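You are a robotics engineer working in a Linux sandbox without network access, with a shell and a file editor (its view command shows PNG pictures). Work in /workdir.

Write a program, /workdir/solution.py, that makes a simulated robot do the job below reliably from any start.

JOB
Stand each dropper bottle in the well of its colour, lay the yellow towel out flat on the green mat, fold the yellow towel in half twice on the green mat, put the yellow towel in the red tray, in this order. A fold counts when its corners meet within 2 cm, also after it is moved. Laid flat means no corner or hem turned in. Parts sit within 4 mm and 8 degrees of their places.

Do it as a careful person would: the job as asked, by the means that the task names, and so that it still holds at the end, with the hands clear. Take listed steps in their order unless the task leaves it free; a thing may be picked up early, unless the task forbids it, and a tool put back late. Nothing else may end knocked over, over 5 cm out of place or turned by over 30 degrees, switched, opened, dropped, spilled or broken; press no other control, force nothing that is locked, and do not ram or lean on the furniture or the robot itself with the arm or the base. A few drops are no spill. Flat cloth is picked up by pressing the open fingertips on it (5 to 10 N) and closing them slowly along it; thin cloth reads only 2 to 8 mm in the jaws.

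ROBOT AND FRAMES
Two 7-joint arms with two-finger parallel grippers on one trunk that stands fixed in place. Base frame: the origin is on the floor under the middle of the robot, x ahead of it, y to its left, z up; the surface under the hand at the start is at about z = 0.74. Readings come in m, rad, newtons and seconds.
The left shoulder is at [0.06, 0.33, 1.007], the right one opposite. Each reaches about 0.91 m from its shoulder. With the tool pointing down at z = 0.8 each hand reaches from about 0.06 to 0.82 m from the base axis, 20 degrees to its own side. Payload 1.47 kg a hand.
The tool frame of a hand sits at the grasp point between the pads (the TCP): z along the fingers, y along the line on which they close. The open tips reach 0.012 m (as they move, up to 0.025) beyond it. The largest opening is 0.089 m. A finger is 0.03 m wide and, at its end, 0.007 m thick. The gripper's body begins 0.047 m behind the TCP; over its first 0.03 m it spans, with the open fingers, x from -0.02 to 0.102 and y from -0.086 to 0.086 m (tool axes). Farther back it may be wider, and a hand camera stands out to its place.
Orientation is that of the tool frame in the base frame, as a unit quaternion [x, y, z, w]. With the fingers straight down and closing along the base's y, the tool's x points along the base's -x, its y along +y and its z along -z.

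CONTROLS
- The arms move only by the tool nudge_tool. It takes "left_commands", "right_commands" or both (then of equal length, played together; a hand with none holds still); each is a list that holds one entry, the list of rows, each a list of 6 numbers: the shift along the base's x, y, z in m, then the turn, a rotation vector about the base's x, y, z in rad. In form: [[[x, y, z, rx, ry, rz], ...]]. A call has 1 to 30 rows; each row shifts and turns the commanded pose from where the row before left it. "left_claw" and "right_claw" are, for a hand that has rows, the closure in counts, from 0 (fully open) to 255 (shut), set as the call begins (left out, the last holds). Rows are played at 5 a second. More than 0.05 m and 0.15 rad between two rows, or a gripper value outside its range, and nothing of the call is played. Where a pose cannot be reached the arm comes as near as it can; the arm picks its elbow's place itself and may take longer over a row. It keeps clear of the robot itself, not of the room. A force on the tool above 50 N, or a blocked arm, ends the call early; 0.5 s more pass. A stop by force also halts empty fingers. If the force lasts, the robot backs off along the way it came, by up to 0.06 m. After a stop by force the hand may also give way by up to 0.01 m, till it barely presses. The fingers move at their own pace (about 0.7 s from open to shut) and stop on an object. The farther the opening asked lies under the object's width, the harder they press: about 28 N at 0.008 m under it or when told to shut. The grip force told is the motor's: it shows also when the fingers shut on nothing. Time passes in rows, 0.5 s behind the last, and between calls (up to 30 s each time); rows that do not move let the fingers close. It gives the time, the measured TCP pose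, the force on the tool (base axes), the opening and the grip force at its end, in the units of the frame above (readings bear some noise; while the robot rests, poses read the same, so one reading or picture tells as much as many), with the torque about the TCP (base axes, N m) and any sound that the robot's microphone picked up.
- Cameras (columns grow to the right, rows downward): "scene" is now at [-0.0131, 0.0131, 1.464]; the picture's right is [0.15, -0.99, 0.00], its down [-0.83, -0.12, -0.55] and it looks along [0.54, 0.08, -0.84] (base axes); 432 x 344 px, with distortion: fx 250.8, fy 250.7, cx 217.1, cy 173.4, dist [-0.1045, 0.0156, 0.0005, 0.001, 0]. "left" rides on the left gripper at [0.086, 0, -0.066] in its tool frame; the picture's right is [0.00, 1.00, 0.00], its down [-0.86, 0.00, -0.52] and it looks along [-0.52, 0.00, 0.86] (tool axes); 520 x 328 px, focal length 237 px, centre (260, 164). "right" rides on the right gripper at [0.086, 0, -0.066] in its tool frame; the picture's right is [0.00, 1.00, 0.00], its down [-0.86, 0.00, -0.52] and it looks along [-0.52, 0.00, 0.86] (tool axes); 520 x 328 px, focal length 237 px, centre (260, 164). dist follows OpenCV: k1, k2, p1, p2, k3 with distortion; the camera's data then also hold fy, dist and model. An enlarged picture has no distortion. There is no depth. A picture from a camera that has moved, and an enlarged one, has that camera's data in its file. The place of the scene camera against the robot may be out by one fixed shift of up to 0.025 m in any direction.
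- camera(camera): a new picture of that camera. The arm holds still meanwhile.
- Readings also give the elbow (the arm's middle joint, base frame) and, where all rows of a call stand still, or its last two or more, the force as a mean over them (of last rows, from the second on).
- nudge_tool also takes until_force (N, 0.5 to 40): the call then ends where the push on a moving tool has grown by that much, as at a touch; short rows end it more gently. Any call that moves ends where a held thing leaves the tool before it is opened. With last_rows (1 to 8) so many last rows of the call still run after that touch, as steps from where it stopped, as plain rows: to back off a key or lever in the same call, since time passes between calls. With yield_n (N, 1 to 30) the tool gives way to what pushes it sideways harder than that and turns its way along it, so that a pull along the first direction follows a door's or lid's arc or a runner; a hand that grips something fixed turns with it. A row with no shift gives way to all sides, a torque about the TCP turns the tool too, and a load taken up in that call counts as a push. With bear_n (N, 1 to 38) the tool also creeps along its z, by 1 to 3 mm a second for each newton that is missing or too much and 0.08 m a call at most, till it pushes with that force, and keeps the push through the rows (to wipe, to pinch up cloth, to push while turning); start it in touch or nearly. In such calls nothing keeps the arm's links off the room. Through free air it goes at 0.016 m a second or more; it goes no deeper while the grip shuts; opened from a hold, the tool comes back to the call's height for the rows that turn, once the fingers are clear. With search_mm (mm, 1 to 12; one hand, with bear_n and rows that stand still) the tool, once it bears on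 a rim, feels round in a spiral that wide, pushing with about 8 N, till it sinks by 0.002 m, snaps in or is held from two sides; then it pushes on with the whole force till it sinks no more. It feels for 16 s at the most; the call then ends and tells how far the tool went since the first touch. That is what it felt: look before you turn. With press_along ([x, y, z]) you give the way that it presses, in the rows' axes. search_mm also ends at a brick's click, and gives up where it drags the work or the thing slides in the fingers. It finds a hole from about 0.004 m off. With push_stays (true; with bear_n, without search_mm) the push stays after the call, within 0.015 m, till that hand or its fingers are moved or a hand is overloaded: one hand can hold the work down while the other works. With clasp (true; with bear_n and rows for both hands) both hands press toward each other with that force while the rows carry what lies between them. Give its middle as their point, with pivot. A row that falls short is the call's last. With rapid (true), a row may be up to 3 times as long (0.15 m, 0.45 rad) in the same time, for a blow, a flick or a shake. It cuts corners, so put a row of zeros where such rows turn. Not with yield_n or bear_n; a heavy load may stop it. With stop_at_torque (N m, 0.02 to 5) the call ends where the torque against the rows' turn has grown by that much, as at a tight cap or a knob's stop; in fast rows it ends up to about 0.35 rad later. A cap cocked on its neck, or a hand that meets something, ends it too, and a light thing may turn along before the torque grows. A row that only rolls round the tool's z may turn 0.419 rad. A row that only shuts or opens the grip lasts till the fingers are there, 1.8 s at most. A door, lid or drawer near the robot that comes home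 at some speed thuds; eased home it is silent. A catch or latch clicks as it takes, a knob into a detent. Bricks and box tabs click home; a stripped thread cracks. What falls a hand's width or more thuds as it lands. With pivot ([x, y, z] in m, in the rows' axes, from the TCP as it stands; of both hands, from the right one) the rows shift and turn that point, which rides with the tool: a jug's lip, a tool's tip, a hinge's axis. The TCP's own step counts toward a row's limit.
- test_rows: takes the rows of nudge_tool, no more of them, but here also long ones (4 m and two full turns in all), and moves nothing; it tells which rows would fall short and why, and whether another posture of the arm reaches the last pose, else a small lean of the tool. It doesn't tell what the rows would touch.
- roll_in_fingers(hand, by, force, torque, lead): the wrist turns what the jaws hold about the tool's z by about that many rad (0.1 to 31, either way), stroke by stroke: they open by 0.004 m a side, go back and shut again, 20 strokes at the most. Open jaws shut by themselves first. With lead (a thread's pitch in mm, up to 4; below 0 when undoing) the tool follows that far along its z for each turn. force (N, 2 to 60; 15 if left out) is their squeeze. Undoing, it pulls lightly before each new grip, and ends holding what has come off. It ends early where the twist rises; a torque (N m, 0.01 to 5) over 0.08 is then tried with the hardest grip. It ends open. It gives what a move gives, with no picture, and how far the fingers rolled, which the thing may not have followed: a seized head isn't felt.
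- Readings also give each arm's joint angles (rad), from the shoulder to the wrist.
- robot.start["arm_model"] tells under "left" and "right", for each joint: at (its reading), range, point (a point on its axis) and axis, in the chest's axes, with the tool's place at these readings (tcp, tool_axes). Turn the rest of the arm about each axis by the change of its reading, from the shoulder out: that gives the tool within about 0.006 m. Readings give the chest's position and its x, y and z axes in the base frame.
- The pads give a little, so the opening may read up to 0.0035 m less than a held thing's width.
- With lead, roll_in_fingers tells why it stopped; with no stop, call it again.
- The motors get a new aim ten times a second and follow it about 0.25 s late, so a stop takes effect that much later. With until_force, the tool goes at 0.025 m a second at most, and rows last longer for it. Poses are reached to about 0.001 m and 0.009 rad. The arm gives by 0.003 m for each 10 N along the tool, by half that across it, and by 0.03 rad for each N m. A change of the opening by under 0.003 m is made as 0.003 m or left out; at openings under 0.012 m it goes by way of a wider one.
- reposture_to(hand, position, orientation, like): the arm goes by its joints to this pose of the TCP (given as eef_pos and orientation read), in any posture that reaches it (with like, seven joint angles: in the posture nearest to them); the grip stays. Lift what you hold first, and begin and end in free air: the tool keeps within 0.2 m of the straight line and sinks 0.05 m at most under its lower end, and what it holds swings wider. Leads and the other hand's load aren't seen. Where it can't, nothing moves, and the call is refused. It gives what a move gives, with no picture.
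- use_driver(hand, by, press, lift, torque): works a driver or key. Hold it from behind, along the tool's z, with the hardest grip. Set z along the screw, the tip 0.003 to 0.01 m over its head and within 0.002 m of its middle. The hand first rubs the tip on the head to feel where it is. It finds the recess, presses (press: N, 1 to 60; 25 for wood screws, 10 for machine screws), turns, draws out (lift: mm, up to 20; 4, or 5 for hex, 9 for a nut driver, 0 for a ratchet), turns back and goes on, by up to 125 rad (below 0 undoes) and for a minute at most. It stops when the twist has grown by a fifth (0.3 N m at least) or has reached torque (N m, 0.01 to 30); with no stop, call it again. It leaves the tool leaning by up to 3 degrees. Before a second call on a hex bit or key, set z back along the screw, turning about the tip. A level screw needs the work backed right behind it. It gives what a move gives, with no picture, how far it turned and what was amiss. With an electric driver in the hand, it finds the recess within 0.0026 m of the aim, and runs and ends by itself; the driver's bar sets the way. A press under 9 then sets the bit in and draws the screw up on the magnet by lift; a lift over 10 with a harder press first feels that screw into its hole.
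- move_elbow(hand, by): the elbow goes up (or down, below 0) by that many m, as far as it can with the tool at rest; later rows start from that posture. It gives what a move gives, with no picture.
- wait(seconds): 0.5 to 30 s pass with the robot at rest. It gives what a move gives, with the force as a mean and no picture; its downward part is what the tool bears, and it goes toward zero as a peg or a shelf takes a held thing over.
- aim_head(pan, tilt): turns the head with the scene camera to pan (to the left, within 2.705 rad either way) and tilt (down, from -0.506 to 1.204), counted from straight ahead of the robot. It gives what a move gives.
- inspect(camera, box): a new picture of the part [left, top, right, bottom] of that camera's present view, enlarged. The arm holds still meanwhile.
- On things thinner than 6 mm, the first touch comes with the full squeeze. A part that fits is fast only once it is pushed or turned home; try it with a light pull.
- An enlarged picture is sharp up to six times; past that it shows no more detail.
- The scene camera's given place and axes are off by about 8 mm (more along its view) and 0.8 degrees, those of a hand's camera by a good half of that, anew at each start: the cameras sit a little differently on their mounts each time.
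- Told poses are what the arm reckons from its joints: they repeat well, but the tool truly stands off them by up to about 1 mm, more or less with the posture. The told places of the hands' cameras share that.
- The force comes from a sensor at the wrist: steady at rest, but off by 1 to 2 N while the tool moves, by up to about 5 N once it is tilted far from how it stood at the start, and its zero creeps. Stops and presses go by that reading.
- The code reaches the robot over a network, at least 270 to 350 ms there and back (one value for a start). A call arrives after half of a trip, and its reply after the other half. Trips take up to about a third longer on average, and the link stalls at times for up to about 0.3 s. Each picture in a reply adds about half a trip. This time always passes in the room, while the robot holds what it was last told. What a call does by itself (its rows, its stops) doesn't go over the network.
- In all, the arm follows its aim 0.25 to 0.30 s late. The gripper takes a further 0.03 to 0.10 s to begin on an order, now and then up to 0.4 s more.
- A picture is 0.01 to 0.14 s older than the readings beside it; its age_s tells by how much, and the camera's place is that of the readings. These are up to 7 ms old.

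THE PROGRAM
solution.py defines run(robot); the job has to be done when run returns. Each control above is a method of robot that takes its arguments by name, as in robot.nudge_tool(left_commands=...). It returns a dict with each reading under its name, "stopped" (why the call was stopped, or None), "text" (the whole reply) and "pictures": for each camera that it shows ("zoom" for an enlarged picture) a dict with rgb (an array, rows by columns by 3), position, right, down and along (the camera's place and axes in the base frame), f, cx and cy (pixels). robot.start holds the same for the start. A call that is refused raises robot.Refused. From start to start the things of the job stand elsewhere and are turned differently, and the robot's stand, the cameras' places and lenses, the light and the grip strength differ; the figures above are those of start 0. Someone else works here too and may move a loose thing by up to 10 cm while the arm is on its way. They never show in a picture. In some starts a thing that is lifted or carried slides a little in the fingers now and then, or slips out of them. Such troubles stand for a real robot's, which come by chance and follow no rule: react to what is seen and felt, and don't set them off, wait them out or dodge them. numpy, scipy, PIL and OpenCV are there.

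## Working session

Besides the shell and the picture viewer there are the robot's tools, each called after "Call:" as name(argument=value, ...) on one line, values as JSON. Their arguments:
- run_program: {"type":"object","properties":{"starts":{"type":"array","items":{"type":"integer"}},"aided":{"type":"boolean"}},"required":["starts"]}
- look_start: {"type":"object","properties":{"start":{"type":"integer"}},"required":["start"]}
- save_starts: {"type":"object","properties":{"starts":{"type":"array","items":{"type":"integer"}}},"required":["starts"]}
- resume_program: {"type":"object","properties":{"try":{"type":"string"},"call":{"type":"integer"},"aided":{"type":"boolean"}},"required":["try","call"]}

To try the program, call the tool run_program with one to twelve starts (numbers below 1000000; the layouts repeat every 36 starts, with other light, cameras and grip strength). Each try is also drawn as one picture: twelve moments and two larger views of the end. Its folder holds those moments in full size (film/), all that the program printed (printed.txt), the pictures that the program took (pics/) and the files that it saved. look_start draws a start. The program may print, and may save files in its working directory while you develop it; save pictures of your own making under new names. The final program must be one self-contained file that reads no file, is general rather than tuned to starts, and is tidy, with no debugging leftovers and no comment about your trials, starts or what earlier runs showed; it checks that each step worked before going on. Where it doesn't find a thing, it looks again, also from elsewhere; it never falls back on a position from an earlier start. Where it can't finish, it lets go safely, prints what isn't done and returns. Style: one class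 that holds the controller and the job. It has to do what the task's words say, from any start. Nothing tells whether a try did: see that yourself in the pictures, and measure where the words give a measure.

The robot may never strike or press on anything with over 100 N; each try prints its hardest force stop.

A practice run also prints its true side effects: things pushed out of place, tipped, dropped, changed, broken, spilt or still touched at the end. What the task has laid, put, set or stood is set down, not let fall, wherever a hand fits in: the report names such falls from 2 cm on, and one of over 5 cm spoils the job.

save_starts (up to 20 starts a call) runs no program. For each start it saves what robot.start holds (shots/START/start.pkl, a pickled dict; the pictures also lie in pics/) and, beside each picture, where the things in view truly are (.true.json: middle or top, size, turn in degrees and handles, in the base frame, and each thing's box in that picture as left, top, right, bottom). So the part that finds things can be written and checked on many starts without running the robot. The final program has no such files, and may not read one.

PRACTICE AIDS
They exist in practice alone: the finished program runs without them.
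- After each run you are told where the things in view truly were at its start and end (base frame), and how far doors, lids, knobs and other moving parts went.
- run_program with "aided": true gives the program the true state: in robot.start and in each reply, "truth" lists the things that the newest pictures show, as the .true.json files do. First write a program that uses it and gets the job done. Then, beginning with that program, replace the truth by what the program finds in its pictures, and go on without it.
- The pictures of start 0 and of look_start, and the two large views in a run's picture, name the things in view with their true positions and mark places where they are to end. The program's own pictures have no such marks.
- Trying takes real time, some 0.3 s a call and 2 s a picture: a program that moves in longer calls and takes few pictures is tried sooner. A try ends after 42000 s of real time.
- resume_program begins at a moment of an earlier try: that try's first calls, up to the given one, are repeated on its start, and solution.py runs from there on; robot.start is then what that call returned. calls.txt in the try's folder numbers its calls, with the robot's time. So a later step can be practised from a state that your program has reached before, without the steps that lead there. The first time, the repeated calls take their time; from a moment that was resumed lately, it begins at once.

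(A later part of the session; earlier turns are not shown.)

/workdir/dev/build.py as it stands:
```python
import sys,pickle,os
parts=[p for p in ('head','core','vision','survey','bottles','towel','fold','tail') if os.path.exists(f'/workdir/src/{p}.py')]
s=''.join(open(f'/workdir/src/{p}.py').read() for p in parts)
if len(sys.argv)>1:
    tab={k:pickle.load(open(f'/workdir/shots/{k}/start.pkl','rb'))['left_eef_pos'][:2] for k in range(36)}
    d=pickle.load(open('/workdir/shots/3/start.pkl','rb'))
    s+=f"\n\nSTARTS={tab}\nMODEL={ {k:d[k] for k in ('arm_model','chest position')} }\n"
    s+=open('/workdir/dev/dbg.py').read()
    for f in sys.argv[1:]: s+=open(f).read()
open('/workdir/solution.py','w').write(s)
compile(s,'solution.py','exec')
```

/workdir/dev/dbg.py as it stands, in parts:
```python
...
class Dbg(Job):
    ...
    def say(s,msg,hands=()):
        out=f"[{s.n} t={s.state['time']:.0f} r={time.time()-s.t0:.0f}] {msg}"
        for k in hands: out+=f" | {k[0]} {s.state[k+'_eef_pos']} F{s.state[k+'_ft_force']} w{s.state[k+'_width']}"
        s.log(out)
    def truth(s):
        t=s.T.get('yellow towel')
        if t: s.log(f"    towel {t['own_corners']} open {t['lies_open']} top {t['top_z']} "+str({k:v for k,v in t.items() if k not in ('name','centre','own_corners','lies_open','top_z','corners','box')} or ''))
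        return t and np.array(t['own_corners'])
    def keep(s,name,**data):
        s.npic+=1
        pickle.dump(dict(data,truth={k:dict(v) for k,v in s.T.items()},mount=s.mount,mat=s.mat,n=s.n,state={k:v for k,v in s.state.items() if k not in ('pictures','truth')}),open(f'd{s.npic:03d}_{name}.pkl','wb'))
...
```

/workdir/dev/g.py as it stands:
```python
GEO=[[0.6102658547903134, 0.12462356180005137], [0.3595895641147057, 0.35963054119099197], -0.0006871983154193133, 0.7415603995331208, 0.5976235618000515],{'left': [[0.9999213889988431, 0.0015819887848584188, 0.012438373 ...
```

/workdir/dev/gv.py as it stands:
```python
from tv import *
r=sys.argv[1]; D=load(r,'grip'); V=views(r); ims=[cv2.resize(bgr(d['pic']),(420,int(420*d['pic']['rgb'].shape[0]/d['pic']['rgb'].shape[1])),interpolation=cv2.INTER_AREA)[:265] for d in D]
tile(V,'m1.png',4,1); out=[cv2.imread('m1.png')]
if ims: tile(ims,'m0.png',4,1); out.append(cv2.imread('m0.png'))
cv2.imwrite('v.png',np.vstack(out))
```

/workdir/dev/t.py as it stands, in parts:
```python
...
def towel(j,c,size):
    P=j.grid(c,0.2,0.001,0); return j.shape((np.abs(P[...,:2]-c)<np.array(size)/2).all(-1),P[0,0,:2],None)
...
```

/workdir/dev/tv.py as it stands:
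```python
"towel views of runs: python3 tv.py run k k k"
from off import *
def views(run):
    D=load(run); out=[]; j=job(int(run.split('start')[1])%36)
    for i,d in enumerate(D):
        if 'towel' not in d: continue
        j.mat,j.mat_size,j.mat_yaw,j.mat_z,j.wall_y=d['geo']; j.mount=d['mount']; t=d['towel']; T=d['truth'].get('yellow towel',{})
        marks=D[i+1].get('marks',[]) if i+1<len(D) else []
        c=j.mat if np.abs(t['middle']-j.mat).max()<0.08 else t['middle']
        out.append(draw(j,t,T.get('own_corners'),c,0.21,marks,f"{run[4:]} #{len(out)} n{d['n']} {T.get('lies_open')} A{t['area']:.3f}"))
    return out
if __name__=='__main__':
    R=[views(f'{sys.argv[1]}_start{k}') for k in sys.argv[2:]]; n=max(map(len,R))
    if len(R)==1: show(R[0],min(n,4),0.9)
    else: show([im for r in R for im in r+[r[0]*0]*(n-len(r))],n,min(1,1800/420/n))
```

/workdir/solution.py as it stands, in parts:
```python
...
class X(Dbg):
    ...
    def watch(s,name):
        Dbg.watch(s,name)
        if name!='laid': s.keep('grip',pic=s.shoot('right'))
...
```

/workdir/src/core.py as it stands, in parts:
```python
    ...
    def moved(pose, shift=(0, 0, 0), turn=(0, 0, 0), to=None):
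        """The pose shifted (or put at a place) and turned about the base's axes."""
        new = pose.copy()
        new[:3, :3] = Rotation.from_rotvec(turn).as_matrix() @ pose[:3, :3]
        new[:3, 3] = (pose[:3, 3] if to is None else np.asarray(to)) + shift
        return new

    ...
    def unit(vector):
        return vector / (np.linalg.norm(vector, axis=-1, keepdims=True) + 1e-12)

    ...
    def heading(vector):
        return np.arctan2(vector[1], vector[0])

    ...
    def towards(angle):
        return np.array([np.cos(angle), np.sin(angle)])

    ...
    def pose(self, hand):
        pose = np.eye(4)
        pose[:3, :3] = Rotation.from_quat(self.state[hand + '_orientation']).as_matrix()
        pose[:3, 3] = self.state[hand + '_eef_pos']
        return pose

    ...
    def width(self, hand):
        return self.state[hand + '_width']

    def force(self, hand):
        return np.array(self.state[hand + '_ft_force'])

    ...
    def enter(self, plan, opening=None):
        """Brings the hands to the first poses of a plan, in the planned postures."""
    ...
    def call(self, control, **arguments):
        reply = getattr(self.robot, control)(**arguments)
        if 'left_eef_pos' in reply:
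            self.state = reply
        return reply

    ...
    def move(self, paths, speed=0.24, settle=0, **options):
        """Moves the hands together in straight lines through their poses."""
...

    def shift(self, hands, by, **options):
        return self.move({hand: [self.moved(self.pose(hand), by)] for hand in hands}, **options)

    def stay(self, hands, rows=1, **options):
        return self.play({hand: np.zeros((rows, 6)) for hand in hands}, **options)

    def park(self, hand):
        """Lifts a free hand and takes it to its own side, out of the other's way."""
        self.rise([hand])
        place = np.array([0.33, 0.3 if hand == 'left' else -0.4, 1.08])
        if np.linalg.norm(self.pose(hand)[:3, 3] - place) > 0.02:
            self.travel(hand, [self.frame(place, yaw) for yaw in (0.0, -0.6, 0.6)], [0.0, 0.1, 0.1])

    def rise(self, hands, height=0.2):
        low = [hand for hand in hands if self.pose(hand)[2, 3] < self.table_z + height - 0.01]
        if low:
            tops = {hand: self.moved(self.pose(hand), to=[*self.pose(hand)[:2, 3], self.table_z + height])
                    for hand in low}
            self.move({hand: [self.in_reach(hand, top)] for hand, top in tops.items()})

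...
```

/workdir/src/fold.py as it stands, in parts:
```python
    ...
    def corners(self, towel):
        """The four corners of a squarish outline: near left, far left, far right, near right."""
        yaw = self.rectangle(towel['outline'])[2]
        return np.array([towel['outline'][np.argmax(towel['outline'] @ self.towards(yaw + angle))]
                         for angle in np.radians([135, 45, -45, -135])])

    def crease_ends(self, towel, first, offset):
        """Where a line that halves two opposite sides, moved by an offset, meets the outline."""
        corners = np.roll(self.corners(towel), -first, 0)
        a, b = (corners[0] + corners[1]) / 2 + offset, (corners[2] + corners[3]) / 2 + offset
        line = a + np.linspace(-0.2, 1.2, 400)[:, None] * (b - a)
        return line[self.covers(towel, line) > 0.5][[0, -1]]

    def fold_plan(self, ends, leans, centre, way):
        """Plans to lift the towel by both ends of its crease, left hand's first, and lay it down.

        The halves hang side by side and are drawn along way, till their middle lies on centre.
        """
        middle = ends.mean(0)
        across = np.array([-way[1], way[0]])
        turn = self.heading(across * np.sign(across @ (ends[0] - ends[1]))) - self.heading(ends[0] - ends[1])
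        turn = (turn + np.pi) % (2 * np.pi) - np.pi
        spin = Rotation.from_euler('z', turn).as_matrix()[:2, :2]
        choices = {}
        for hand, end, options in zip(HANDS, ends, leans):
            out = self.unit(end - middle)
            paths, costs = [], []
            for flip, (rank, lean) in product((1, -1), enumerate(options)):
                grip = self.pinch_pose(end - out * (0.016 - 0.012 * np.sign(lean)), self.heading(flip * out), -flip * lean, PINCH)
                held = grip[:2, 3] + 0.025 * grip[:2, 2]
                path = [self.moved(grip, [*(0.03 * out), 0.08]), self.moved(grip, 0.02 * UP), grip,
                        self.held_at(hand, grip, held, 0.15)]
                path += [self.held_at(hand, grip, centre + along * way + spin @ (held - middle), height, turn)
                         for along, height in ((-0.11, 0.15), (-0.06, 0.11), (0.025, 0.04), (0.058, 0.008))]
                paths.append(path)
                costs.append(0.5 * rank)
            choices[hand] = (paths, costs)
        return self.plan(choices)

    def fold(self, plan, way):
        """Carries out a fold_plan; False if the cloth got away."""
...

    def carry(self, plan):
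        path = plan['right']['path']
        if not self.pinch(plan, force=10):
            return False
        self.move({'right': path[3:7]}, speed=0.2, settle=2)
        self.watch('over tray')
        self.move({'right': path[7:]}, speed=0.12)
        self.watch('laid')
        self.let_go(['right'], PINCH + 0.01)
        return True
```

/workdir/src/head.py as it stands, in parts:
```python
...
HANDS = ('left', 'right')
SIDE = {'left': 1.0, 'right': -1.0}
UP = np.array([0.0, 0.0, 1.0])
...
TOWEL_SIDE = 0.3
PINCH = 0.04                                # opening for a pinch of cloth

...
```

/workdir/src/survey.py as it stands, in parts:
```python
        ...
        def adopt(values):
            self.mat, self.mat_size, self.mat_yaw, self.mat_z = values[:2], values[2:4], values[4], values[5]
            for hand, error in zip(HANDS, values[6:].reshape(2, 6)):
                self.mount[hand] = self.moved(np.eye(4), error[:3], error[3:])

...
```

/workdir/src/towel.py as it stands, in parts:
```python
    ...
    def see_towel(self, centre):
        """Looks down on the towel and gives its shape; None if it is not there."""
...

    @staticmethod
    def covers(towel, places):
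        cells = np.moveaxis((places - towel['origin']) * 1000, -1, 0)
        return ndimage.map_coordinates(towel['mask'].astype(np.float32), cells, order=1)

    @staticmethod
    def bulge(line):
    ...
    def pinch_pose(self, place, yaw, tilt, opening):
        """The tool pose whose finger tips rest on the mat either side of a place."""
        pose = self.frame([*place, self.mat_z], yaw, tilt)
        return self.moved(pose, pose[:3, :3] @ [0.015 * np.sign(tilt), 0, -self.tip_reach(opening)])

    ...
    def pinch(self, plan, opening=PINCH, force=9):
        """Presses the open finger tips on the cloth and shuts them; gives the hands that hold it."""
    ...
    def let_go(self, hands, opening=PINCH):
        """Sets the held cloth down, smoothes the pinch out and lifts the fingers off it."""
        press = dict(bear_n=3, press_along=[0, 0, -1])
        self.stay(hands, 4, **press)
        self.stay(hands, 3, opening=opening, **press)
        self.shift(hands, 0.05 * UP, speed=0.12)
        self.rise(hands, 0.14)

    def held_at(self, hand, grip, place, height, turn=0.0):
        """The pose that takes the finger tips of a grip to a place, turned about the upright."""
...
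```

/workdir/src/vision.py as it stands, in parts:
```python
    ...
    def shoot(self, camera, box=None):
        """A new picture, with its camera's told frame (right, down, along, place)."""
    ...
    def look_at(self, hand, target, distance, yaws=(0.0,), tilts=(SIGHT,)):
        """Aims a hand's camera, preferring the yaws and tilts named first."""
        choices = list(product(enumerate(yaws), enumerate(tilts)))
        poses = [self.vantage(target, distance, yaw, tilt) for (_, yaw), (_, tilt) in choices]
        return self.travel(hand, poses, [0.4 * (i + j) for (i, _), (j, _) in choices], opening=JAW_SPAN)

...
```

View /workdir/dev/v.png

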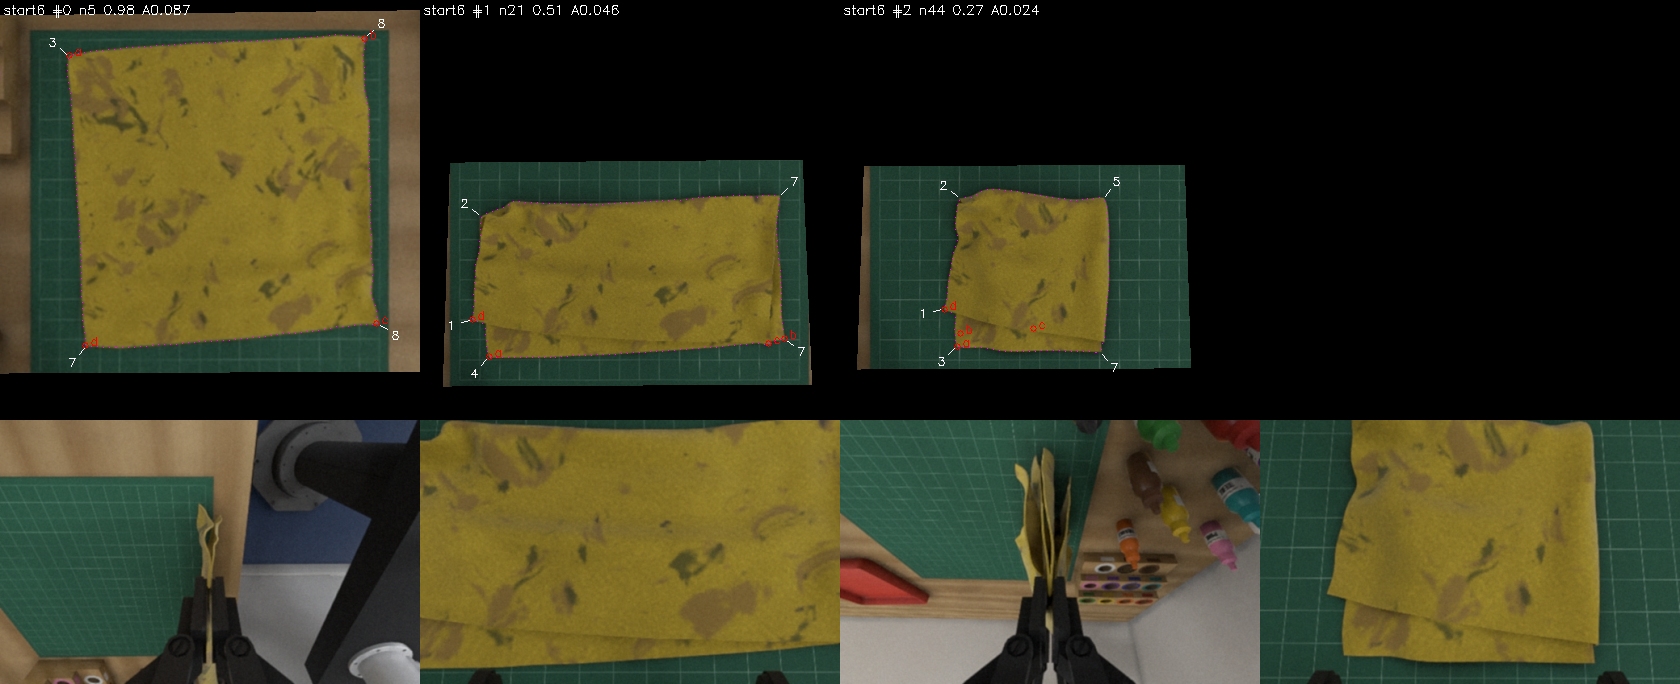

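```bash
cd /workdir
sed -n '18,26p' runs/016_start6/calls.txt; grep -n inspect runs/016_start6/calls.txt | tail -4
cat > dev/x6.py <<'E'
class X(Dbg):
    def probe(s,h,p,out,t,w,F,name):
        P=[s.pinch_pose(p,s.heading(out)+f*np.pi,t if f else -t,w) for f in (0,1)]
        plan=s.plan({h:([[s.moved(g,0.04*UP),s.moved(g,0.015*UP)] for g in P],[0,0.5])}); H=[h]
        s.enter(plan,w); s.move({h:plan[h]['path'][1:]})
        C=lambda: np.array(s.T['yellow towel']['own_corners'])
        press=dict(bear_n=F,press_along=[0,0,-1]); s.stay(H,7,**press); c0=C(); f=s.force(h); s.stay(H,3,opening=0,**press); c1=C(); w1=s.width(h)
        s.shift(H,0.015*UP,speed=0.08); w2=s.width(h)
        press=dict(bear_n=9,press_along=[0,0,-1]);s.stay(H,4,**press); s.stay(H,3,opening=w+0.03,**press); s.shift(H,0.04*UP,speed=0.12)
        s.say(f'{name} t{t} w{w} F{F} f{f} -> w {w1} {w2} dy {np.round((c1-c0)[:,1]*1000)} after {np.round((C()-c0)[:,1]*1000)}')
    def go(s):
        s.adopt(*GEO); s.boxes=[(np.array([*(s.mat+[0.05,0.19]),0.7]),np.array([*(s.mat+[0.19,0.36]),0.86]))]
        s.park('right'); out=np.array([1.0,0])
        for row,t,w,F in ((0,0,.04,9),(-4,0,.04,18),(4,0,.04,5),(-2,0.3,.04,9),(2,0,.045,9),(0,0,.08,9),(-4,0,.04,9),(4,0,.04,28)):
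            c=np.array(s.T['yellow towel']['own_corners'])[:,:2].mean(0) if s.T else np.array([0.622,0.125])
            s.probe('left',np.array([0.628,c[1]+row*0.01865])-(0.008 if t else 0.016)*out,out,t,w,F,f'row {row}')
        t=s.see_towel(s.mat-[0.05,0])
E
python3 dev/build.py dev/g.py dev/x6.py
```

```text
18 36.0 s reposture_to
19 37.0 s nudge_tool
20 37.4 s camera
21 40.7 s reposture_to
22 41.7 s nudge_tool
23 42.0 s camera
24 45.2 s reposture_to
25 46.2 s nudge_tool
26 46.5 s camera
122:122 256.6 s inspect
127:127 260.4 s inspect
143:143 298.4 s inspect
164:164 347.6 s inspect
```

Call:
resume_program(try="016_start6", call=143, aided=true)

```text
start 6: the program ran to its end; ended at 438 s after 72 calls; force stops 0; side effects: none; picture: runs/018_start6/film.png
truly, at the start (base frame, m): red dropper bottle middle [0.424, 0.382, 0.778], turned -132.0 degrees; orange dropper bottle middle [0.581, 0.364, 0.778], turned -59.0 degrees; yellow dropper bottle middle [0.522, 0.394, 0.778], turned 161.0 degrees; green dropper bottle middle [0.426, 0.328, 0.778], turned -48.0 degrees; teal dropper bottle middle [0.497, 0.45, 0.778], turned -10.0 degrees; blue dropper bottle middle [0.484, 0.503, 0.778], turned -91.0 degrees; purple dropper bottle middle [0.451, 0.444, 0.778], turned 84.0 degrees; pink dropper bottle middle [0.58, 0.492, 0.778], turned -22.0 degrees; brown dropper bottle middle [0.482, 0.345, 0.778], turned 154.0 degrees; black dropper bottle middle [0.416, 0.275, 0.778], turned 25.0 degrees; white dropper bottle middle [0.531, 0.507, 0.778], turned 52.0 degrees; yellow towel middle [0.515, -0.177, 0.758], its own corners [[0.456, -0.272, 0.741], [0.517, -0.233, 0.741], [0.519, -0.157, 0.769], [0.452, -0.13, 0.759]], 20%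 lying open; green mat top [0.61, 0.125, 0.742], turned -90.0 degrees; red tray top [0.812, -0.208, 0.744], turned -84.0 degrees
truly, at the end (base frame, m): red dropper bottle middle [0.424, 0.382, 0.778], turned -132.0 degrees; orange dropper bottle middle [0.581, 0.364, 0.778], turned -59.0 degrees; yellow dropper bottle middle [0.522, 0.394, 0.778], turned 161.0 degrees; green dropper bottle middle [0.426, 0.328, 0.778], turned -48.0 degrees; teal dropper bottle middle [0.497, 0.45, 0.778], turned -10.0 degrees; blue dropper bottle middle [0.484, 0.503, 0.778], turned -91.0 degrees; purple dropper bottle middle [0.451, 0.444, 0.778], turned 84.0 degrees; pink dropper bottle middle [0.58, 0.492, 0.778], turned -22.0 degrees; brown dropper bottle middle [0.482, 0.345, 0.778], turned 154.0 degrees; black dropper bottle middle [0.416, 0.275, 0.778], turned 25.0 degrees; white dropper bottle middle [0.531, 0.507, 0.778], turned 52.0 degrees; yellow towel middle [0.589, 0.122, 0.747], its own corners [[0.683, 0.222, 0.743], [0.658, 0.007, 0.752], [0.665, -0.003, 0.743], [0.649, 0.263, 0.745]], 46% lying open; green mat top [0.61, 0.125, 0.742], turned -90.0 degrees; red tray top [0.812, -0.208, 0.744], turned -84.0 degrees
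```

```bash
cd /workdir; cut -c1-300 runs/018_start6/log.txt; cd dev; python3 gv.py 018_start6
```

```text
   (11 nudge_tool) stopped in row 2 (left hand): the held thing left the tool; the commanded pose is now the measured one
[11 t=321 r=222] row 0 t0 w0.04 F9 f[-3.4 -0.2  8.8] -> w 0.0027 0.0027 dy [-17.  20.   6.  -6.] after [-12.  15.   6.  -3.]
   (19 nudge_tool) stopped in row 2 (left hand): the held thing left the tool; the commanded pose is now the measured one
[19 t=335 r=387] row -4 t0 w0.04 F18 f[-2.9 -0.1 16.5] -> w 0.0041 0.0041 dy [ -9.  18.  10. -11.] after [-12.  12.  -4. -13.]
[27 t=353 r=572] row 4 t0 w0.04 F5 f[-2.5  0.6  4.9] -> w 0.0027 0.0027 dy [-28.  -5.  -1.  -3.] after [-6. -5. -1.  2.]
[35 t=366 r=706] row -2 t0.3 w0.04 F9 f[-2.7  0.7  8.5] -> w 0.0027 0.0027 dy [-9. 26. 17. -9.] after [ -8. -12.   2.  -9.]
[43 t=379 r=844] row 2 t0 w0.045 F9 f[-2.8  0.   8.5] -> w 0.0092 0.0088 dy [-23.  13.   3.  -1.] after [-14.  15.   5.  12.]
[51 t=394 r=1015] row 0 t0 w0.08 F9 f[-2.5 -0.3  8.4] -> w 0.0061 0.0061 dy [-45.  49.  40. -19.] after [-8. 17. 31. -4.]
[59 t=410 r=1201] row -4 t0 w0.04 F9 f[-4.   0.9  9.2] -> w 0.0068 0.0065 dy [ 1.  3. -9.  1.] after [  1. -10. -19.   0.]
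[67 t=429 r=1429] row 4 t0 w0.04 F28 f[-9.3  0.4 27.5] -> w 0.0027 0.0024 dy [ 7. -1.  0. -6.] after [ 6. -1.  0.  0.]
[72 t=436 r=1457] seen area 0.0415
    towel [[0.683, 0.222, 0.743], [0.658, 0.007, 0.752], [0.665, -0.003, 0.743], [0.649, 0.263, 0.745]] open 0.46 top 0.764 
```

```bash
cd /workdir
cat > dev/x6.py <<'E'
class X(Dbg):
    def look(s,name):
        s.watch(name); s.keep('grip',pic=s.shoot('right',[140,40,380,191]))
    def go(s):
        s.adopt(*GEO); s.boxes=[(np.array([*(s.mat+[0.05,0.19]),0.7]),np.array([*(s.mat+[0.19,0.36]),0.86]))]
        s.park('right'); out=np.array([1.0,0]); p=np.array([0.634,0.127]); h='left'; H=[h]
        g=s.pinch_pose(p-0.016*out,0,0,0.045)
        plan=s.plan({h:([[s.moved(g,0.06*UP),s.moved(g,0.015*UP)]],[0])}); s.pinch(plan,0.045)
        s.look_at('right',[0.5,0.127,0.75],0.2,(0,-0.2),(1.2,1.1,1.0,0.9)); s.look('pinched')
        for name,d,t in (('up2',[0,0,0.022],0),('drag2',[0.02,0,0],0),('pitch',[0,0,0.003],0.3),('up4',[0,0,0.02],0),('drag4',[0.02,0,0],0),('up6',[0,0,0.02],0),('up9',[0,0,0.03],0)):
            P=s.pose(h); tip=P[:3,3]+0.025*P[:3,2]; Q=s.moved(P,turn=[0,t,0]); Q[:3,3]=tip+d-0.025*Q[:3,2]
            s.move({h:[Q]},speed=0.1); s.look(name)
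E
python3 dev/build.py dev/g.py dev/x6.py; sed -i 's/^tile(V,.m1.png.,4,1); out=.*/out=[]\nif V: tile(V,"m1.png",4,1); out=[cv2.imread("m1.png")]/' dev/gv.py
```

```text
(no output)
```

Call:
resume_program(try="013_start6", call=147, aided=true)

```text
start 6: the program ran to its end; ended at 332 s after 24 calls; force stops 0; side effects: painting towel is still touched; picture: runs/019_start6/film.png
truly, at the start (base frame, m): red dropper bottle middle [0.424, 0.382, 0.778], turned -132.0 degrees; orange dropper bottle middle [0.581, 0.364, 0.778], turned -59.0 degrees; yellow dropper bottle middle [0.522, 0.394, 0.778], turned 161.0 degrees; green dropper bottle middle [0.426, 0.328, 0.778], turned -48.0 degrees; teal dropper bottle middle [0.497, 0.45, 0.778], turned -10.0 degrees; blue dropper bottle middle [0.484, 0.503, 0.778], turned -91.0 degrees; purple dropper bottle middle [0.451, 0.444, 0.778], turned 84.0 degrees; pink dropper bottle middle [0.58, 0.492, 0.778], turned -22.0 degrees; brown dropper bottle middle [0.482, 0.345, 0.778], turned 154.0 degrees; black dropper bottle middle [0.416, 0.275, 0.778], turned 25.0 degrees; white dropper bottle middle [0.531, 0.507, 0.778], turned 52.0 degrees; yellow towel middle [0.515, -0.177, 0.758], its own corners [[0.456, -0.272, 0.741], [0.517, -0.233, 0.741], [0.519, -0.157, 0.769], [0.452, -0.13, 0.759]], 20% lying open; green mat top [0.61, 0.125, 0.742], turned -90.0 degrees; red tray top [0.812, -0.208, 0.744], turned -84.0 degrees
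truly, at the end (base frame, m): red dropper bottle middle [0.424, 0.382, 0.778], turned -132.0 degrees; orange dropper bottle middle [0.581, 0.364, 0.778], turned -59.0 degrees; green dropper bottle middle [0.426, 0.328, 0.778], turned -48.0 degrees; teal dropper bottle middle [0.497, 0.45, 0.778], turned -10.0 degrees; blue dropper bottle middle [0.484, 0.503, 0.778], turned -91.0 degrees; brown dropper bottle middle [0.482, 0.345, 0.778], turned 154.0 degrees; black dropper bottle middle [0.416, 0.275, 0.778], turned 25.0 degrees; white dropper bottle middle [0.531, 0.507, 0.778], turned 52.0 degrees; yellow towel middle [0.605, 0.129, 0.782], its own corners [[0.537, 0.199, 0.743], [0.538, 0.052, 0.743], [0.539, 0.054, 0.751], [0.536, 0.2, 0.745]], 27% lying open; green mat top [0.61, 0.125, 0.742], turned -90.0 degrees; red tray top [0.812, -0.208, 0.744], turned -84.0 degrees; bottle stand middle [0.73, 0.4, 0.767], turned -90.0 degrees; red tray middle [0.812, -0.208, 0.754], turned -84.0 degrees
```

```bash
cd /workdir; cut -c1-200 runs/019_start6/log.txt; cd dev; python3 gv.py 019_start6
```

```text
[8 t=316 r=75] pinched ['left'] {'left': (0, 0.1)} | l [0.6201, 0.1271, 0.7682] F[0.3, 0.7, 8.2] w0.0041
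    towel [[0.503, 0.271, 0.746], [0.5, -0.019, 0.743], [0.501, -0.016, 0.753], [0.502, 0.272, 0.747]] open 0.48 top 0.759 
[9 t=319 r=113] pinched | l [0.62, 0.1271, 0.7682] F[0.2, 0.4, 8.5] w0.0037 | r [0.3844, 0.127, 0.7979] F[0.9, 1.9, -0.7] w0.0884
    towel [[0.503, 0.271, 0.746], [0.5, -0.019, 0.743], [0.501, -0.016, 0.753], [0.502, 0.272, 0.747]] open 0.48 top 0.76 
[11 t=321 r=129] up2 | l [0.6173, 0.1279, 0.784] F[-0.6, 0.1, -0.2] w0.0037 | r [0.3844, 0.1268, 0.7979] F[1.3, 1.7, -0.5] w0.0884
    towel [[0.503, 0.271, 0.746], [0.501, -0.018, 0.743], [0.502, -0.015, 0.753], [0.503, 0.272, 0.748]] open 0.47 top 0.774 
[13 t=323 r=142] drag2 | l [0.6375, 0.1286, 0.7833] F[-0.5, 0.1, 0.0] w0.0037 | r [0.3844, 0.1269, 0.7979] F[1.3, 1.7, -0.7] w0.0884
    towel [[0.505, 0.258, 0.745], [0.505, -0.005, 0.743], [0.505, -0.002, 0.753], [0.505, 0.259, 0.747]] open 0.46 top 0.774 
[15 t=324 r=159] pitch | l [0.6451, 0.1279, 0.7856] F[-0.8, 0.2, -0.3] w0.0037 | r [0.3844, 0.127, 0.798] F[1.2, 1.9, -0.4] w0.0884
    towel [[0.507, 0.254, 0.745], [0.506, 0.0, 0.743], [0.506, 0.004, 0.753], [0.506, 0.255, 0.747]] open 0.44 top 0.786 
[17 t=326 r=172] up4 | l [0.6449, 0.1281, 0.8061] F[-0.5, 0.3, -0.3] w0.0037 | r [0.3845, 0.1268, 0.7979] F[1.1, 1.9, -0.4] w0.0884
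    towel [[0.51, 0.246, 0.746], [0.51, 0.009, 0.743], [0.511, 0.012, 0.753], [0.509, 0.247, 0.747]] open 0.41 top 0.805 
[19 t=328 r=185] drag4 | l [0.6649, 0.1272, 0.8059] F[-0.5, 0.4, -0.2] w0.0037 | r [0.3844, 0.1268, 0.798] F[1.2, 1.7, -0.4] w0.0884
    towel [[0.514, 0.23, 0.746], [0.515, 0.025, 0.743], [0.515, 0.028, 0.754], [0.514, 0.23, 0.748]] open 0.39 top 0.805 
[21 t=329 r=198] up6 | l [0.6653, 0.1288, 0.8262] F[-0.4, 0.4, -0.3] w0.0037 | r [0.3845, 0.1268, 0.7979] F[1.0, 1.7, -0.3] w0.0884
    towel [[0.521, 0.22, 0.746], [0.522, 0.034, 0.743], [0.523, 0.037, 0.753], [0.521, 0.221, 0.747]] open 0.36 top 0.825 
[23 t=331 r=217] up9 | l [0.6646, 0.1278, 0.8568] F[-0.6, 0.2, -0.3] w0.0037 | r [0.3844, 0.1268, 0.798] F[1.2, 1.9, -0.6] w0.0884
    towel [[0.537, 0.199, 0.743], [0.538, 0.052, 0.743], [0.539, 0.054, 0.751], [0.536, 0.2, 0.745]] open 0.27 top 0.855 
```

View /workdir/dev/v.png

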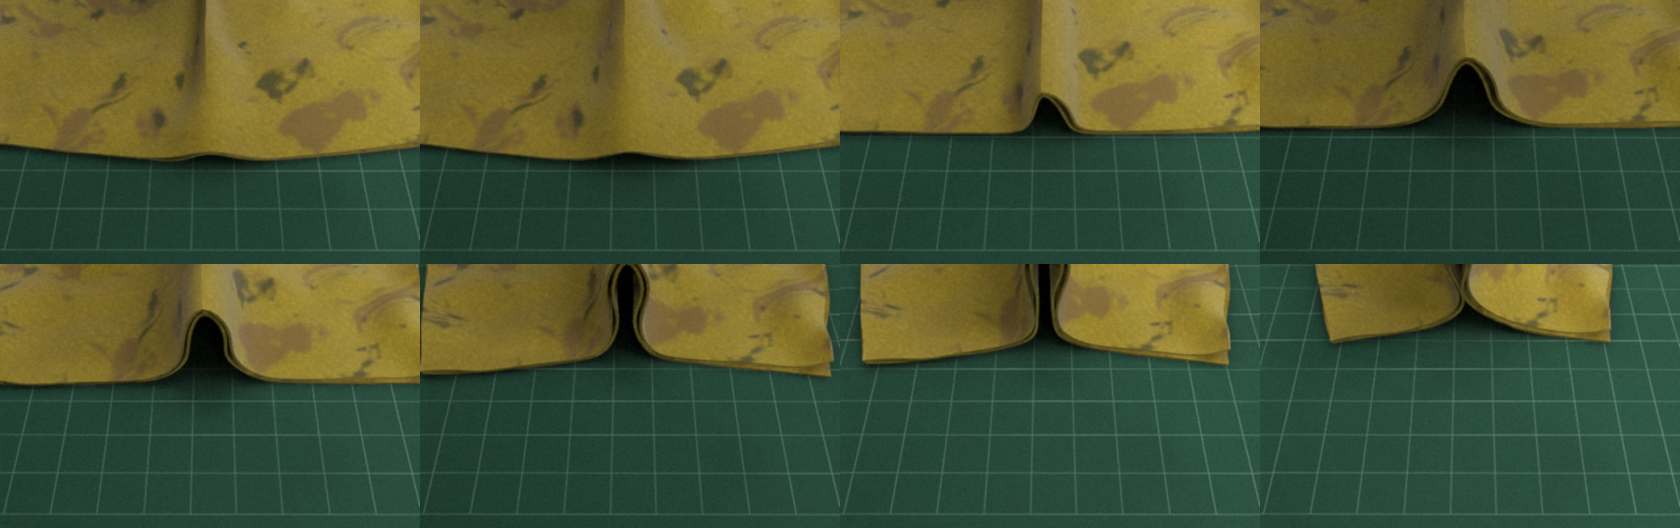

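```bash
cd /workdir
python3 - <<'E'
p='/workdir/src/fold.py'; s=open(p).read()
head=s[:s.index("    def fold_plan")]
s=head+'''    def edge_grips(self, end, out, leans):
        """Pinch poses just inside an edge that close along it, leaning outwards, and their costs."""
        return [(self.pinch_pose(end - out * (0.016 - 0.008 * np.sign(lean)), self.heading(flip * out), -flip * lean, PINCH),
                 0.5 * rank) for flip, (rank, lean) in product((1, -1), enumerate(leans))]

    def lay_path(self, hand, grip, crease, centre, way, layers):
        """Lifts a hand's end of a crease, then draws the hanging halves along way onto centre."""
        held = grip[:2, 3] + 0.025 * grip[:2, 2]
        across = np.array([-way[1], way[0]])
        across *= np.sign(across @ (crease[0] - crease[1]))
        turn = self.wrapped(self.heading(across) - self.heading(crease[0] - crease[1]))
        place = centre + across * ((held - crease.mean(0)) @ self.unit(crease[0] - crease[1]))
        return [self.held_at(hand, grip, held, 0.15)] + [
            self.held_at(hand, grip, place + along * way, height, turn)
            for along, height in ((-0.11, 0.15), (-0.06, 0.11), (0.025, 0.04), (0.058, 0.004 + 0.002 * layers))]

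    def lay_fold(self, plan, way):
        """Runs the lay_paths that end a plan, lets go and strokes the crease over."""
        self.move({hand: plan[hand]['path'][-5:-3] for hand in HANDS}, speed=0.15, settle=2)
        self.watch('up')
        self.move({hand: plan[hand]['path'][-3:] for hand in HANDS}, speed=0.12)
        self.watch('laid')
        self.stay(HANDS, 2, opening=0.024)
        apart = self.unit(self.pose('left')[:3, 3] - self.pose('right')[:3, 3])
        self.leave({hand: [self.moved(self.pose(hand), SIDE[hand] * spread * apart + [*(along * way), height])
                           for along, height, spread in ((0.02, 0.004, 0), (0.04, 0.04, 0), (0.04, 0.1, 0.04))]
                    for hand in HANDS})

    def fold_once(self, towel):
        """Lifts the towel by the middles of its side hems and lays it down, the crease towards the robot."""
        way = -self.towards(self.mat_yaw)
        crease = self.crease_ends(towel, 0)
        centre = self.mat + way * np.clip(self.mat[0] - 0.57, -0.08, 0.08)
        choices = {}
        for hand, end in zip(HANDS, crease):
            grips, costs = zip(*self.edge_grips(end, self.unit(end - crease.mean(0)), (0, 0.2, -0.2, 0.35)))
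            choices[hand] = ([[self.moved(grip, 0.08 * UP), self.moved(grip, 0.02 * UP),
                               *self.lay_path(hand, grip, crease, centre, way, 2)] for grip in grips], costs)
        plan = self.plan(choices)
        if plan is None:
            return False
        self.pinch(plan)
        self.lay_fold(plan, way)

    def fold_again(self, towel):
        """The right hand raises a ridge from the spine; the left takes both its layers at the open edge."""
        way = self.towards(self.mat_yaw - np.pi / 2)
        crease = self.crease_ends(towel, 1)
        out = self.unit(crease[1] - crease[0])
        draw = np.array([*(0.035 * out), 0.0])
        choices = {}
        for hand, end, leans in zip(HANDS, crease, ((0, 0.15, -0.15), (0.45, 0.55, 0.35, 0.65))):
            grips, costs = zip(*self.edge_grips(end, -SIDE[hand] * out, leans))
            paths = []
            for grip in grips:
                if hand == 'right':
                    path = [self.moved(grip, draw + 0.08 * UP), self.moved(grip, 0.02 * UP), grip,
                            self.moved(grip, 0.025 * UP + draw / 4), *[self.moved(grip, draw + 0.033 * UP)] * 3]
                else:
                    path = [*[self.moved(grip, 0.1 * UP)] * 5, self.moved(grip, draw + 0.08 * UP),
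                            self.moved(grip, draw + 0.018 * UP)]
                paths.append(path + self.lay_path(hand, path[-1], crease + draw[:2], towel['middle'] - 0.02 * way, way, 4))
            choices[hand] = (paths, costs)
        plan = self.plan(choices)
        if plan is None or not self.enter(plan, PINCH):
            return False
        self.pinch({'right': dict(plan['right'], by_joints=False)})
        self.move({'right': plan['right']['path'][3:5]}, speed=0.08)
        self.move({'left': plan['left']['path'][5:7]}, speed=0.12, opening=0.07)
        self.watch('ridge')
        self.stay(['left'], 3, opening=0)
        self.watch('taken')
        self.lay_fold(plan, way)

    def carry_plan(self, towel, tray, tray_yaw):
        """Plans to pinch the corner where all layers join and to lay the towel into the tray."""
        corner = self.corners(towel)[3]
        out = self.unit(corner - towel['middle'])
        place = corner - 0.034 * out
        paths, costs = [], []
        for flip, lean, quarter in product((1, -1), (0, 0.25, -0.25), range(4)):
            grip = self.pinch_pose(place + out * 0.008 * np.sign(lean), self.heading(flip * out), -flip * lean, PINCH)
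            way = self.towards(tray_yaw + np.pi / 4 + quarter * np.pi / 2)
            turn = self.wrapped(self.heading(way) - self.heading(out))
            path = [self.moved(grip, 0.08 * UP), self.moved(grip, 0.025 * UP), grip]
            path += [self.held_at('right', grip, place - back * out, height) for back, height in ((0.02, 0.1), (0.06, 0.23))]
            path += [self.held_at('right', grip, tray + along * way, height, turn)
                     for along, height in ((-0.04, 0.23), (-0.04, 0.17), (0.04, 0.05), (0.072, 0.012))]
            paths.append(path)
            costs.append(3 * abs(lean) + 0.3 * abs(turn) + 6 * abs(path[-1][2, 1]) + 2 * abs(path[-1][2, 0]))
        return self.plan({'right': (paths, costs)})

'''+s[s.index("    def carry(self"):]
s=s.replace("def crease_ends(self, towel, first, offset):","def crease_ends(self, towel, first):").replace(" / 2 + offset"," / 2").replace("sides, moved by an offset, meets","sides meets")
open(p,'w').write(s)
p='/workdir/src/core.py'; s=open(p).read()
s=s.replace('''    @staticmethod
    def tip_reach''','''    @staticmethod
    def wrapped(angle):
        return (angle + np.pi) % (2 * np.pi) - np.pi

    @staticmethod
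    def tip_reach''')
s=s.replace('''    def shift(self, hands''','''    def leave(self, paths, speed=0.1):
        """Moves hands away from what they have let go of, also where its leaving ends a call."""
        for k in range(len(next(iter(paths.values())))):
            leg = {hand: path[k:k + 1] for hand, path in paths.items()}
            if not self.move(leg, speed) and 'left the tool' in self.state['text']:
                self.move(leg, speed)

    def shift(self, hands''')
open(p,'w').write(s)
p='/workdir/src/towel.py'; s=open(p).read()
s=s.replace("""        self.shift(hands, 0.05 * UP, speed=0.12)
        self.rise(hands, 0.14)""","""        self.leave({hand: [self.moved(self.pose(hand), 0.05 * UP)] for hand in hands})
        self.rise(hands, 0.14)""")
open(p,'w').write(s)
E
sed -i 's/^PINCH = 0.04 /PINCH = 0.043 /' src/head.py
cat > dev/x6.py <<'E'
class X(Dbg):
    def close(s,p):
        if s.look_at('right',[*p,s.mat_z],0.22,(0,0.5,-0.5),(0.7,0.9,0.5)): s.keep('grip',pic=s.shoot('right',[80,0,440,227]))
    def watch(s,name):
        Dbg.watch(s,name)
        if name!='laid': s.keep('grip',pic=s.shoot('right'))
    def go(s):
        s.adopt(*GEO); s.boxes=[(np.array([*(s.mat+[0.05,0.19]),0.7]),np.array([*(s.mat+[0.19,0.36]),0.86]))]
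        t=s.see_towel(s.mat-[0.05,0]); s.park('right'); s.fold_again(t)
        t=s.see_towel(s.mat-[0.05,0]); s.close(t['middle'])
        s.carry(s.carry_plan(t,np.array([0.812,-0.208]),np.radians(-84)))
        s.close(np.array([0.812,-0.208])); s.truth()
E
python3 dev/build.py dev/g.py dev/x6.py
```

```text
(no output)
```

Call:
resume_program(try="016_start6", call=143, aided=true)

```text
start 6: the program ran to its end; ended at 392 s after 49 calls; force stops 0; side effects: none; picture: runs/020_start6/film.png
truly, at the start (base frame, m): red dropper bottle middle [0.424, 0.382, 0.778], turned -132.0 degrees; orange dropper bottle middle [0.581, 0.364, 0.778], turned -59.0 degrees; yellow dropper bottle middle [0.522, 0.394, 0.778], turned 161.0 degrees; green dropper bottle middle [0.426, 0.328, 0.778], turned -48.0 degrees; teal dropper bottle middle [0.497, 0.45, 0.778], turned -10.0 degrees; blue dropper bottle middle [0.484, 0.503, 0.778], turned -91.0 degrees; purple dropper bottle middle [0.451, 0.444, 0.778], turned 84.0 degrees; pink dropper bottle middle [0.58, 0.492, 0.778], turned -22.0 degrees; brown dropper bottle middle [0.482, 0.345, 0.778], turned 154.0 degrees; black dropper bottle middle [0.416, 0.275, 0.778], turned 25.0 degrees; white dropper bottle middle [0.531, 0.507, 0.778], turned 52.0 degrees; yellow towel middle [0.515, -0.177, 0.758], its own corners [[0.456, -0.272, 0.741], [0.517, -0.233, 0.741], [0.519, -0.157, 0.769], [0.452, -0.13, 0.759]], 20% lying open; green mat top [0.61, 0.125, 0.742], turned -90.0 degrees; red tray top [0.812, -0.208, 0.744], turned -84.0 degrees
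truly, at the end (base frame, m): red dropper bottle middle [0.424, 0.382, 0.778], turned -132.0 degrees; orange dropper bottle middle [0.581, 0.364, 0.778], turned -59.0 degrees; yellow dropper bottle middle [0.522, 0.394, 0.778], turned 161.0 degrees; green dropper bottle middle [0.426, 0.328, 0.778], turned -48.0 degrees; teal dropper bottle middle [0.497, 0.45, 0.778], turned -10.0 degrees; blue dropper bottle middle [0.484, 0.503, 0.778], turned -91.0 degrees; purple dropper bottle middle [0.451, 0.444, 0.778], turned 84.0 degrees; brown dropper bottle middle [0.482, 0.345, 0.778], turned 154.0 degrees; black dropper bottle middle [0.416, 0.275, 0.778], turned 25.0 degrees; white dropper bottle middle [0.531, 0.507, 0.778], turned 52.0 degrees; yellow towel middle [0.798, -0.209, 0.761], its own corners [[0.871, -0.198, 0.745], [0.862, -0.191, 0.749], [0.832, -0.109, 0.745], [0.795, -0.122, 0.756]], 20% lying open; green mat top [0.61, 0.125, 0.742], turned -90.0 degrees; red tray top [0.812, -0.208, 0.744], turned -84.0 degrees; red tray middle [0.812, -0.208, 0.754], turned -84.0 degrees
```

```bash
cd /workdir; cut -c1-200 runs/020_start6/log.txt; cd dev; python3 gv.py 020_start6
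```

```text
[5 t=300 r=10] seen area 0.0451
    towel [[0.623, 0.272, 0.744], [0.623, -0.023, 0.754], [0.622, -0.023, 0.744], [0.62, 0.275, 0.744]] open 0.51 top 0.755 
[14 t=328 r=171] pinched ['right'] {'right': (1, 0.8)} | r [0.4891, 0.1264, 0.7726] F[0.3, 1.0, 9.7] w0.0041
    towel [[0.612, 0.271, 0.745], [0.608, -0.021, 0.756], [0.609, -0.021, 0.745], [0.61, 0.274, 0.744]] open 0.48 top 0.762 
[16 t=332 r=227] ridge | l [0.5798, 0.1237, 0.7835] F[-0.8, 0.3, 0.5] w0.07 | r [0.4508, 0.1224, 0.7956] F[0.7, 1.6, -0.4] w0.0037
    towel [[0.591, 0.247, 0.745], [0.594, 0.0, 0.756], [0.596, -0.001, 0.745], [0.59, 0.251, 0.744]] open 0.45 top 0.782 
[18 t=334 r=275] taken | l [0.5793, 0.1235, 0.7834] F[-0.7, 0.2, 0.0] w0.0109 | r [0.4508, 0.1224, 0.7955] F[0.8, 1.5, -0.2] w0.0037
    towel [[0.591, 0.246, 0.745], [0.597, 0.007, 0.755], [0.598, 0.005, 0.743], [0.589, 0.25, 0.744]] open 0.43 top 0.782 
[20 t=338 r=337] up | l [0.6148, 0.2542, 0.9164] F[-0.7, 0.3, -0.1] w0.0109 | r [0.4872, 0.254, 0.9203] F[0.7, 1.4, -0.4] w0.0037
    towel [[0.62, 0.277, 0.762], [0.625, 0.24, 0.774], [0.567, 0.208, 0.743], [0.519, 0.228, 0.743]] open 0.12 top 0.909 
[22 t=342 r=398] laid | l [0.6131, 0.0854, 0.7784] F[-0.6, 0.7, 0.4] w0.0109 | r [0.4866, 0.0866, 0.7833] F[0.6, 0.8, 0.1] w0.0041
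    towel [[0.621, 0.216, 0.751], [0.629, 0.188, 0.743], [0.566, 0.211, 0.743], [0.519, 0.228, 0.743]] open 0.28 top 0.772 
[33 t=361 r=485] seen area 0.0278
    towel [[0.616, 0.215, 0.747], [0.629, 0.188, 0.743], [0.565, 0.211, 0.743], [0.519, 0.228, 0.743]] open 0.31 top 0.77 
[40 t=375 r=573] pinched ['right'] {'right': (15, 0.7)} | r [0.5039, 0.096, 0.7703] F[0.2, 0.0, 9.9] w0.0048
    towel [[0.616, 0.206, 0.754], [0.628, 0.188, 0.743], [0.565, 0.21, 0.743], [0.518, 0.229, 0.743]] open 0.26 top 0.785 
[41 t=380 r=662] over tray | l [0.3298, 0.2995, 1.0801] F[-0.6, 0.1, 0.3] w0.0241 | r [0.8221, -0.1822, 0.9314] F[0.9, 1.1, -0.7] w0.0031
    towel [[0.908, -0.183, 0.83], [0.874, -0.184, 0.746], [0.875, -0.125, 0.784], [0.895, -0.095, 0.82]] open 0.12 top 0.938 
[43 t=383 r=716] laid | l [0.3298, 0.2995, 1.0801] F[-0.4, 0.1, 0.5] w0.0241 | r [0.765, -0.264, 0.7816] F[0.1, 1.4, 1.4] w0.0031
    towel [[0.871, -0.198, 0.745], [0.862, -0.19, 0.749], [0.834, -0.113, 0.745], [0.798, -0.125, 0.764]] open 0.18 top 0.792 
    towel [[0.871, -0.198, 0.745], [0.862, -0.191, 0.749], [0.832, -0.109, 0.745], [0.795, -0.122, 0.756]] open 0.2 top 0.787 
```

View /workdir/dev/v.png

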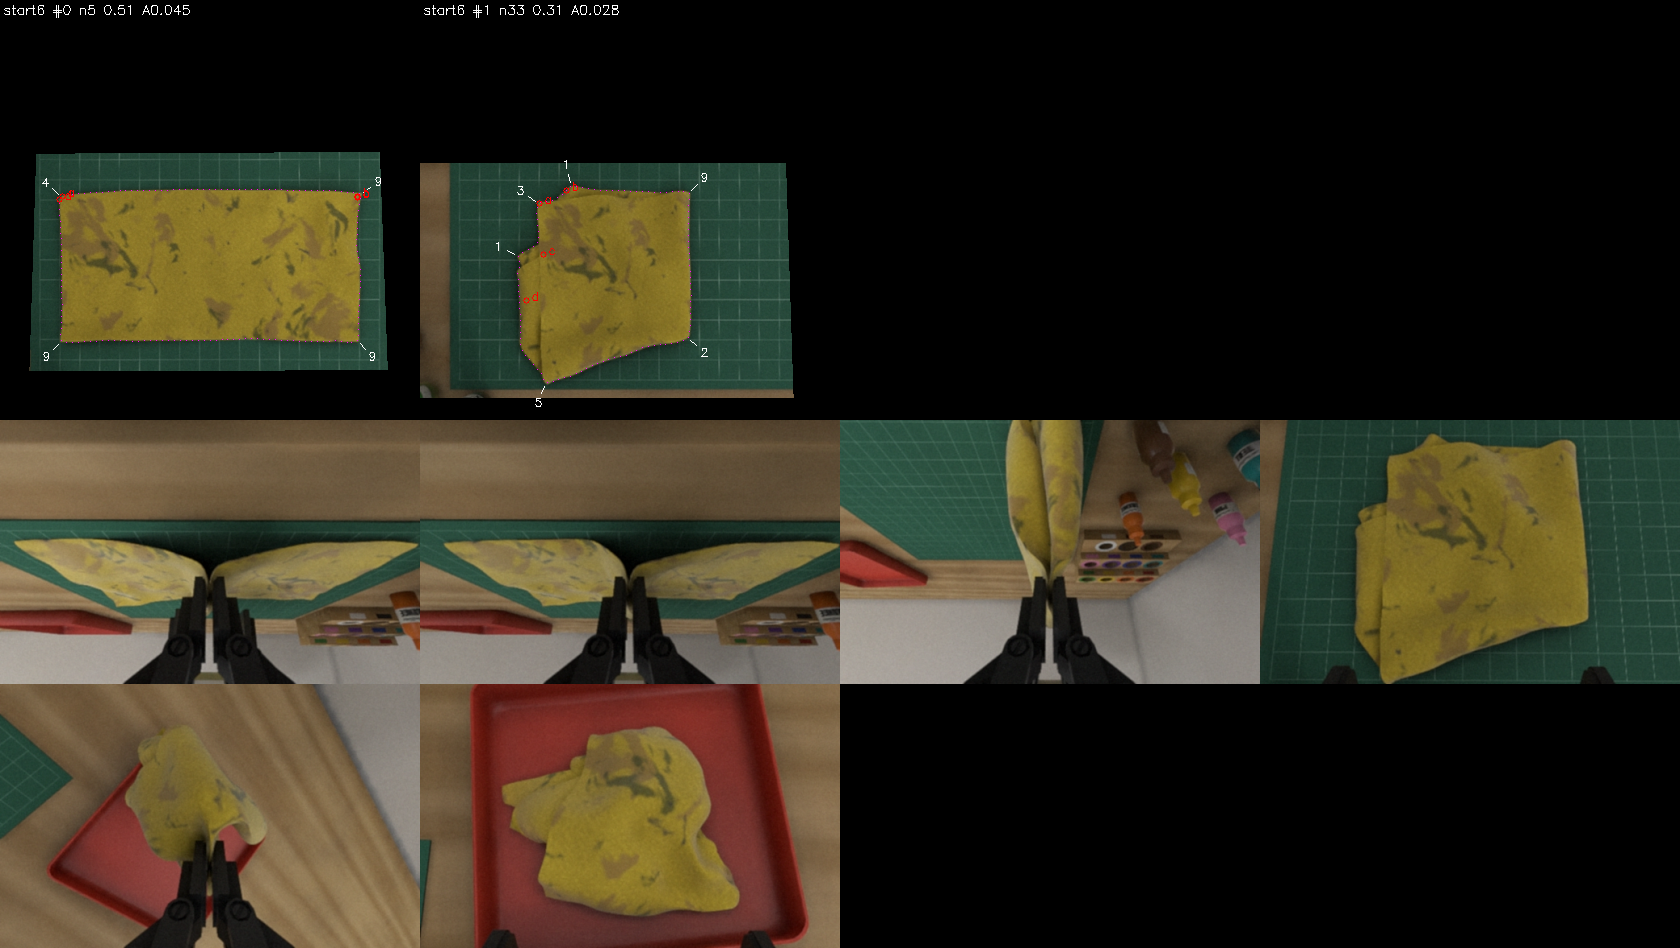

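```bash
cd /workdir; python3 - <<'E'
p='/workdir/src/fold.py'; s=open(p).read()
s=s.replace("0.035 * out), 0.0])","0.045 * out), 0.0])").replace("draw + 0.033 * UP","draw + 0.055 * UP").replace("draw + 0.018 * UP","draw + 0.025 * UP").replace("self.moved(grip, 0.1 * UP)] * 5, self.moved(grip, draw + 0.08 * UP)","self.moved(grip, 0.1 * UP)] * 5, self.moved(grip, draw + 0.1 * UP)")
open(p,'w').write(s)
E
cat > dev/x6.py <<'E'
class X(Dbg):
    def close(s,p):
        if s.look_at('right',[*p,s.mat_z],0.22,(0,0.5,-0.5),(0.7,0.9,0.5)): s.keep('grip',pic=s.shoot('right',[80,0,440,227]))
    def watch(s,name):
        Dbg.watch(s,name)
        if name!='laid': s.keep('grip',pic=s.shoot('left',[140,100,380,251]))
    def go(s):
        s.adopt(*GEO); s.boxes=[(np.array([*(s.mat+[0.05,0.19]),0.7]),np.array([*(s.mat+[0.19,0.36]),0.86]))]
        t=s.see_towel(s.mat-[0.05,0]); s.park('right'); s.fold_again(t)
        t=s.see_towel(s.mat-[0.05,0]); s.close(t['middle'])
E
python3 dev/build.py dev/g.py dev/x6.py
```

```text
(no output)
```

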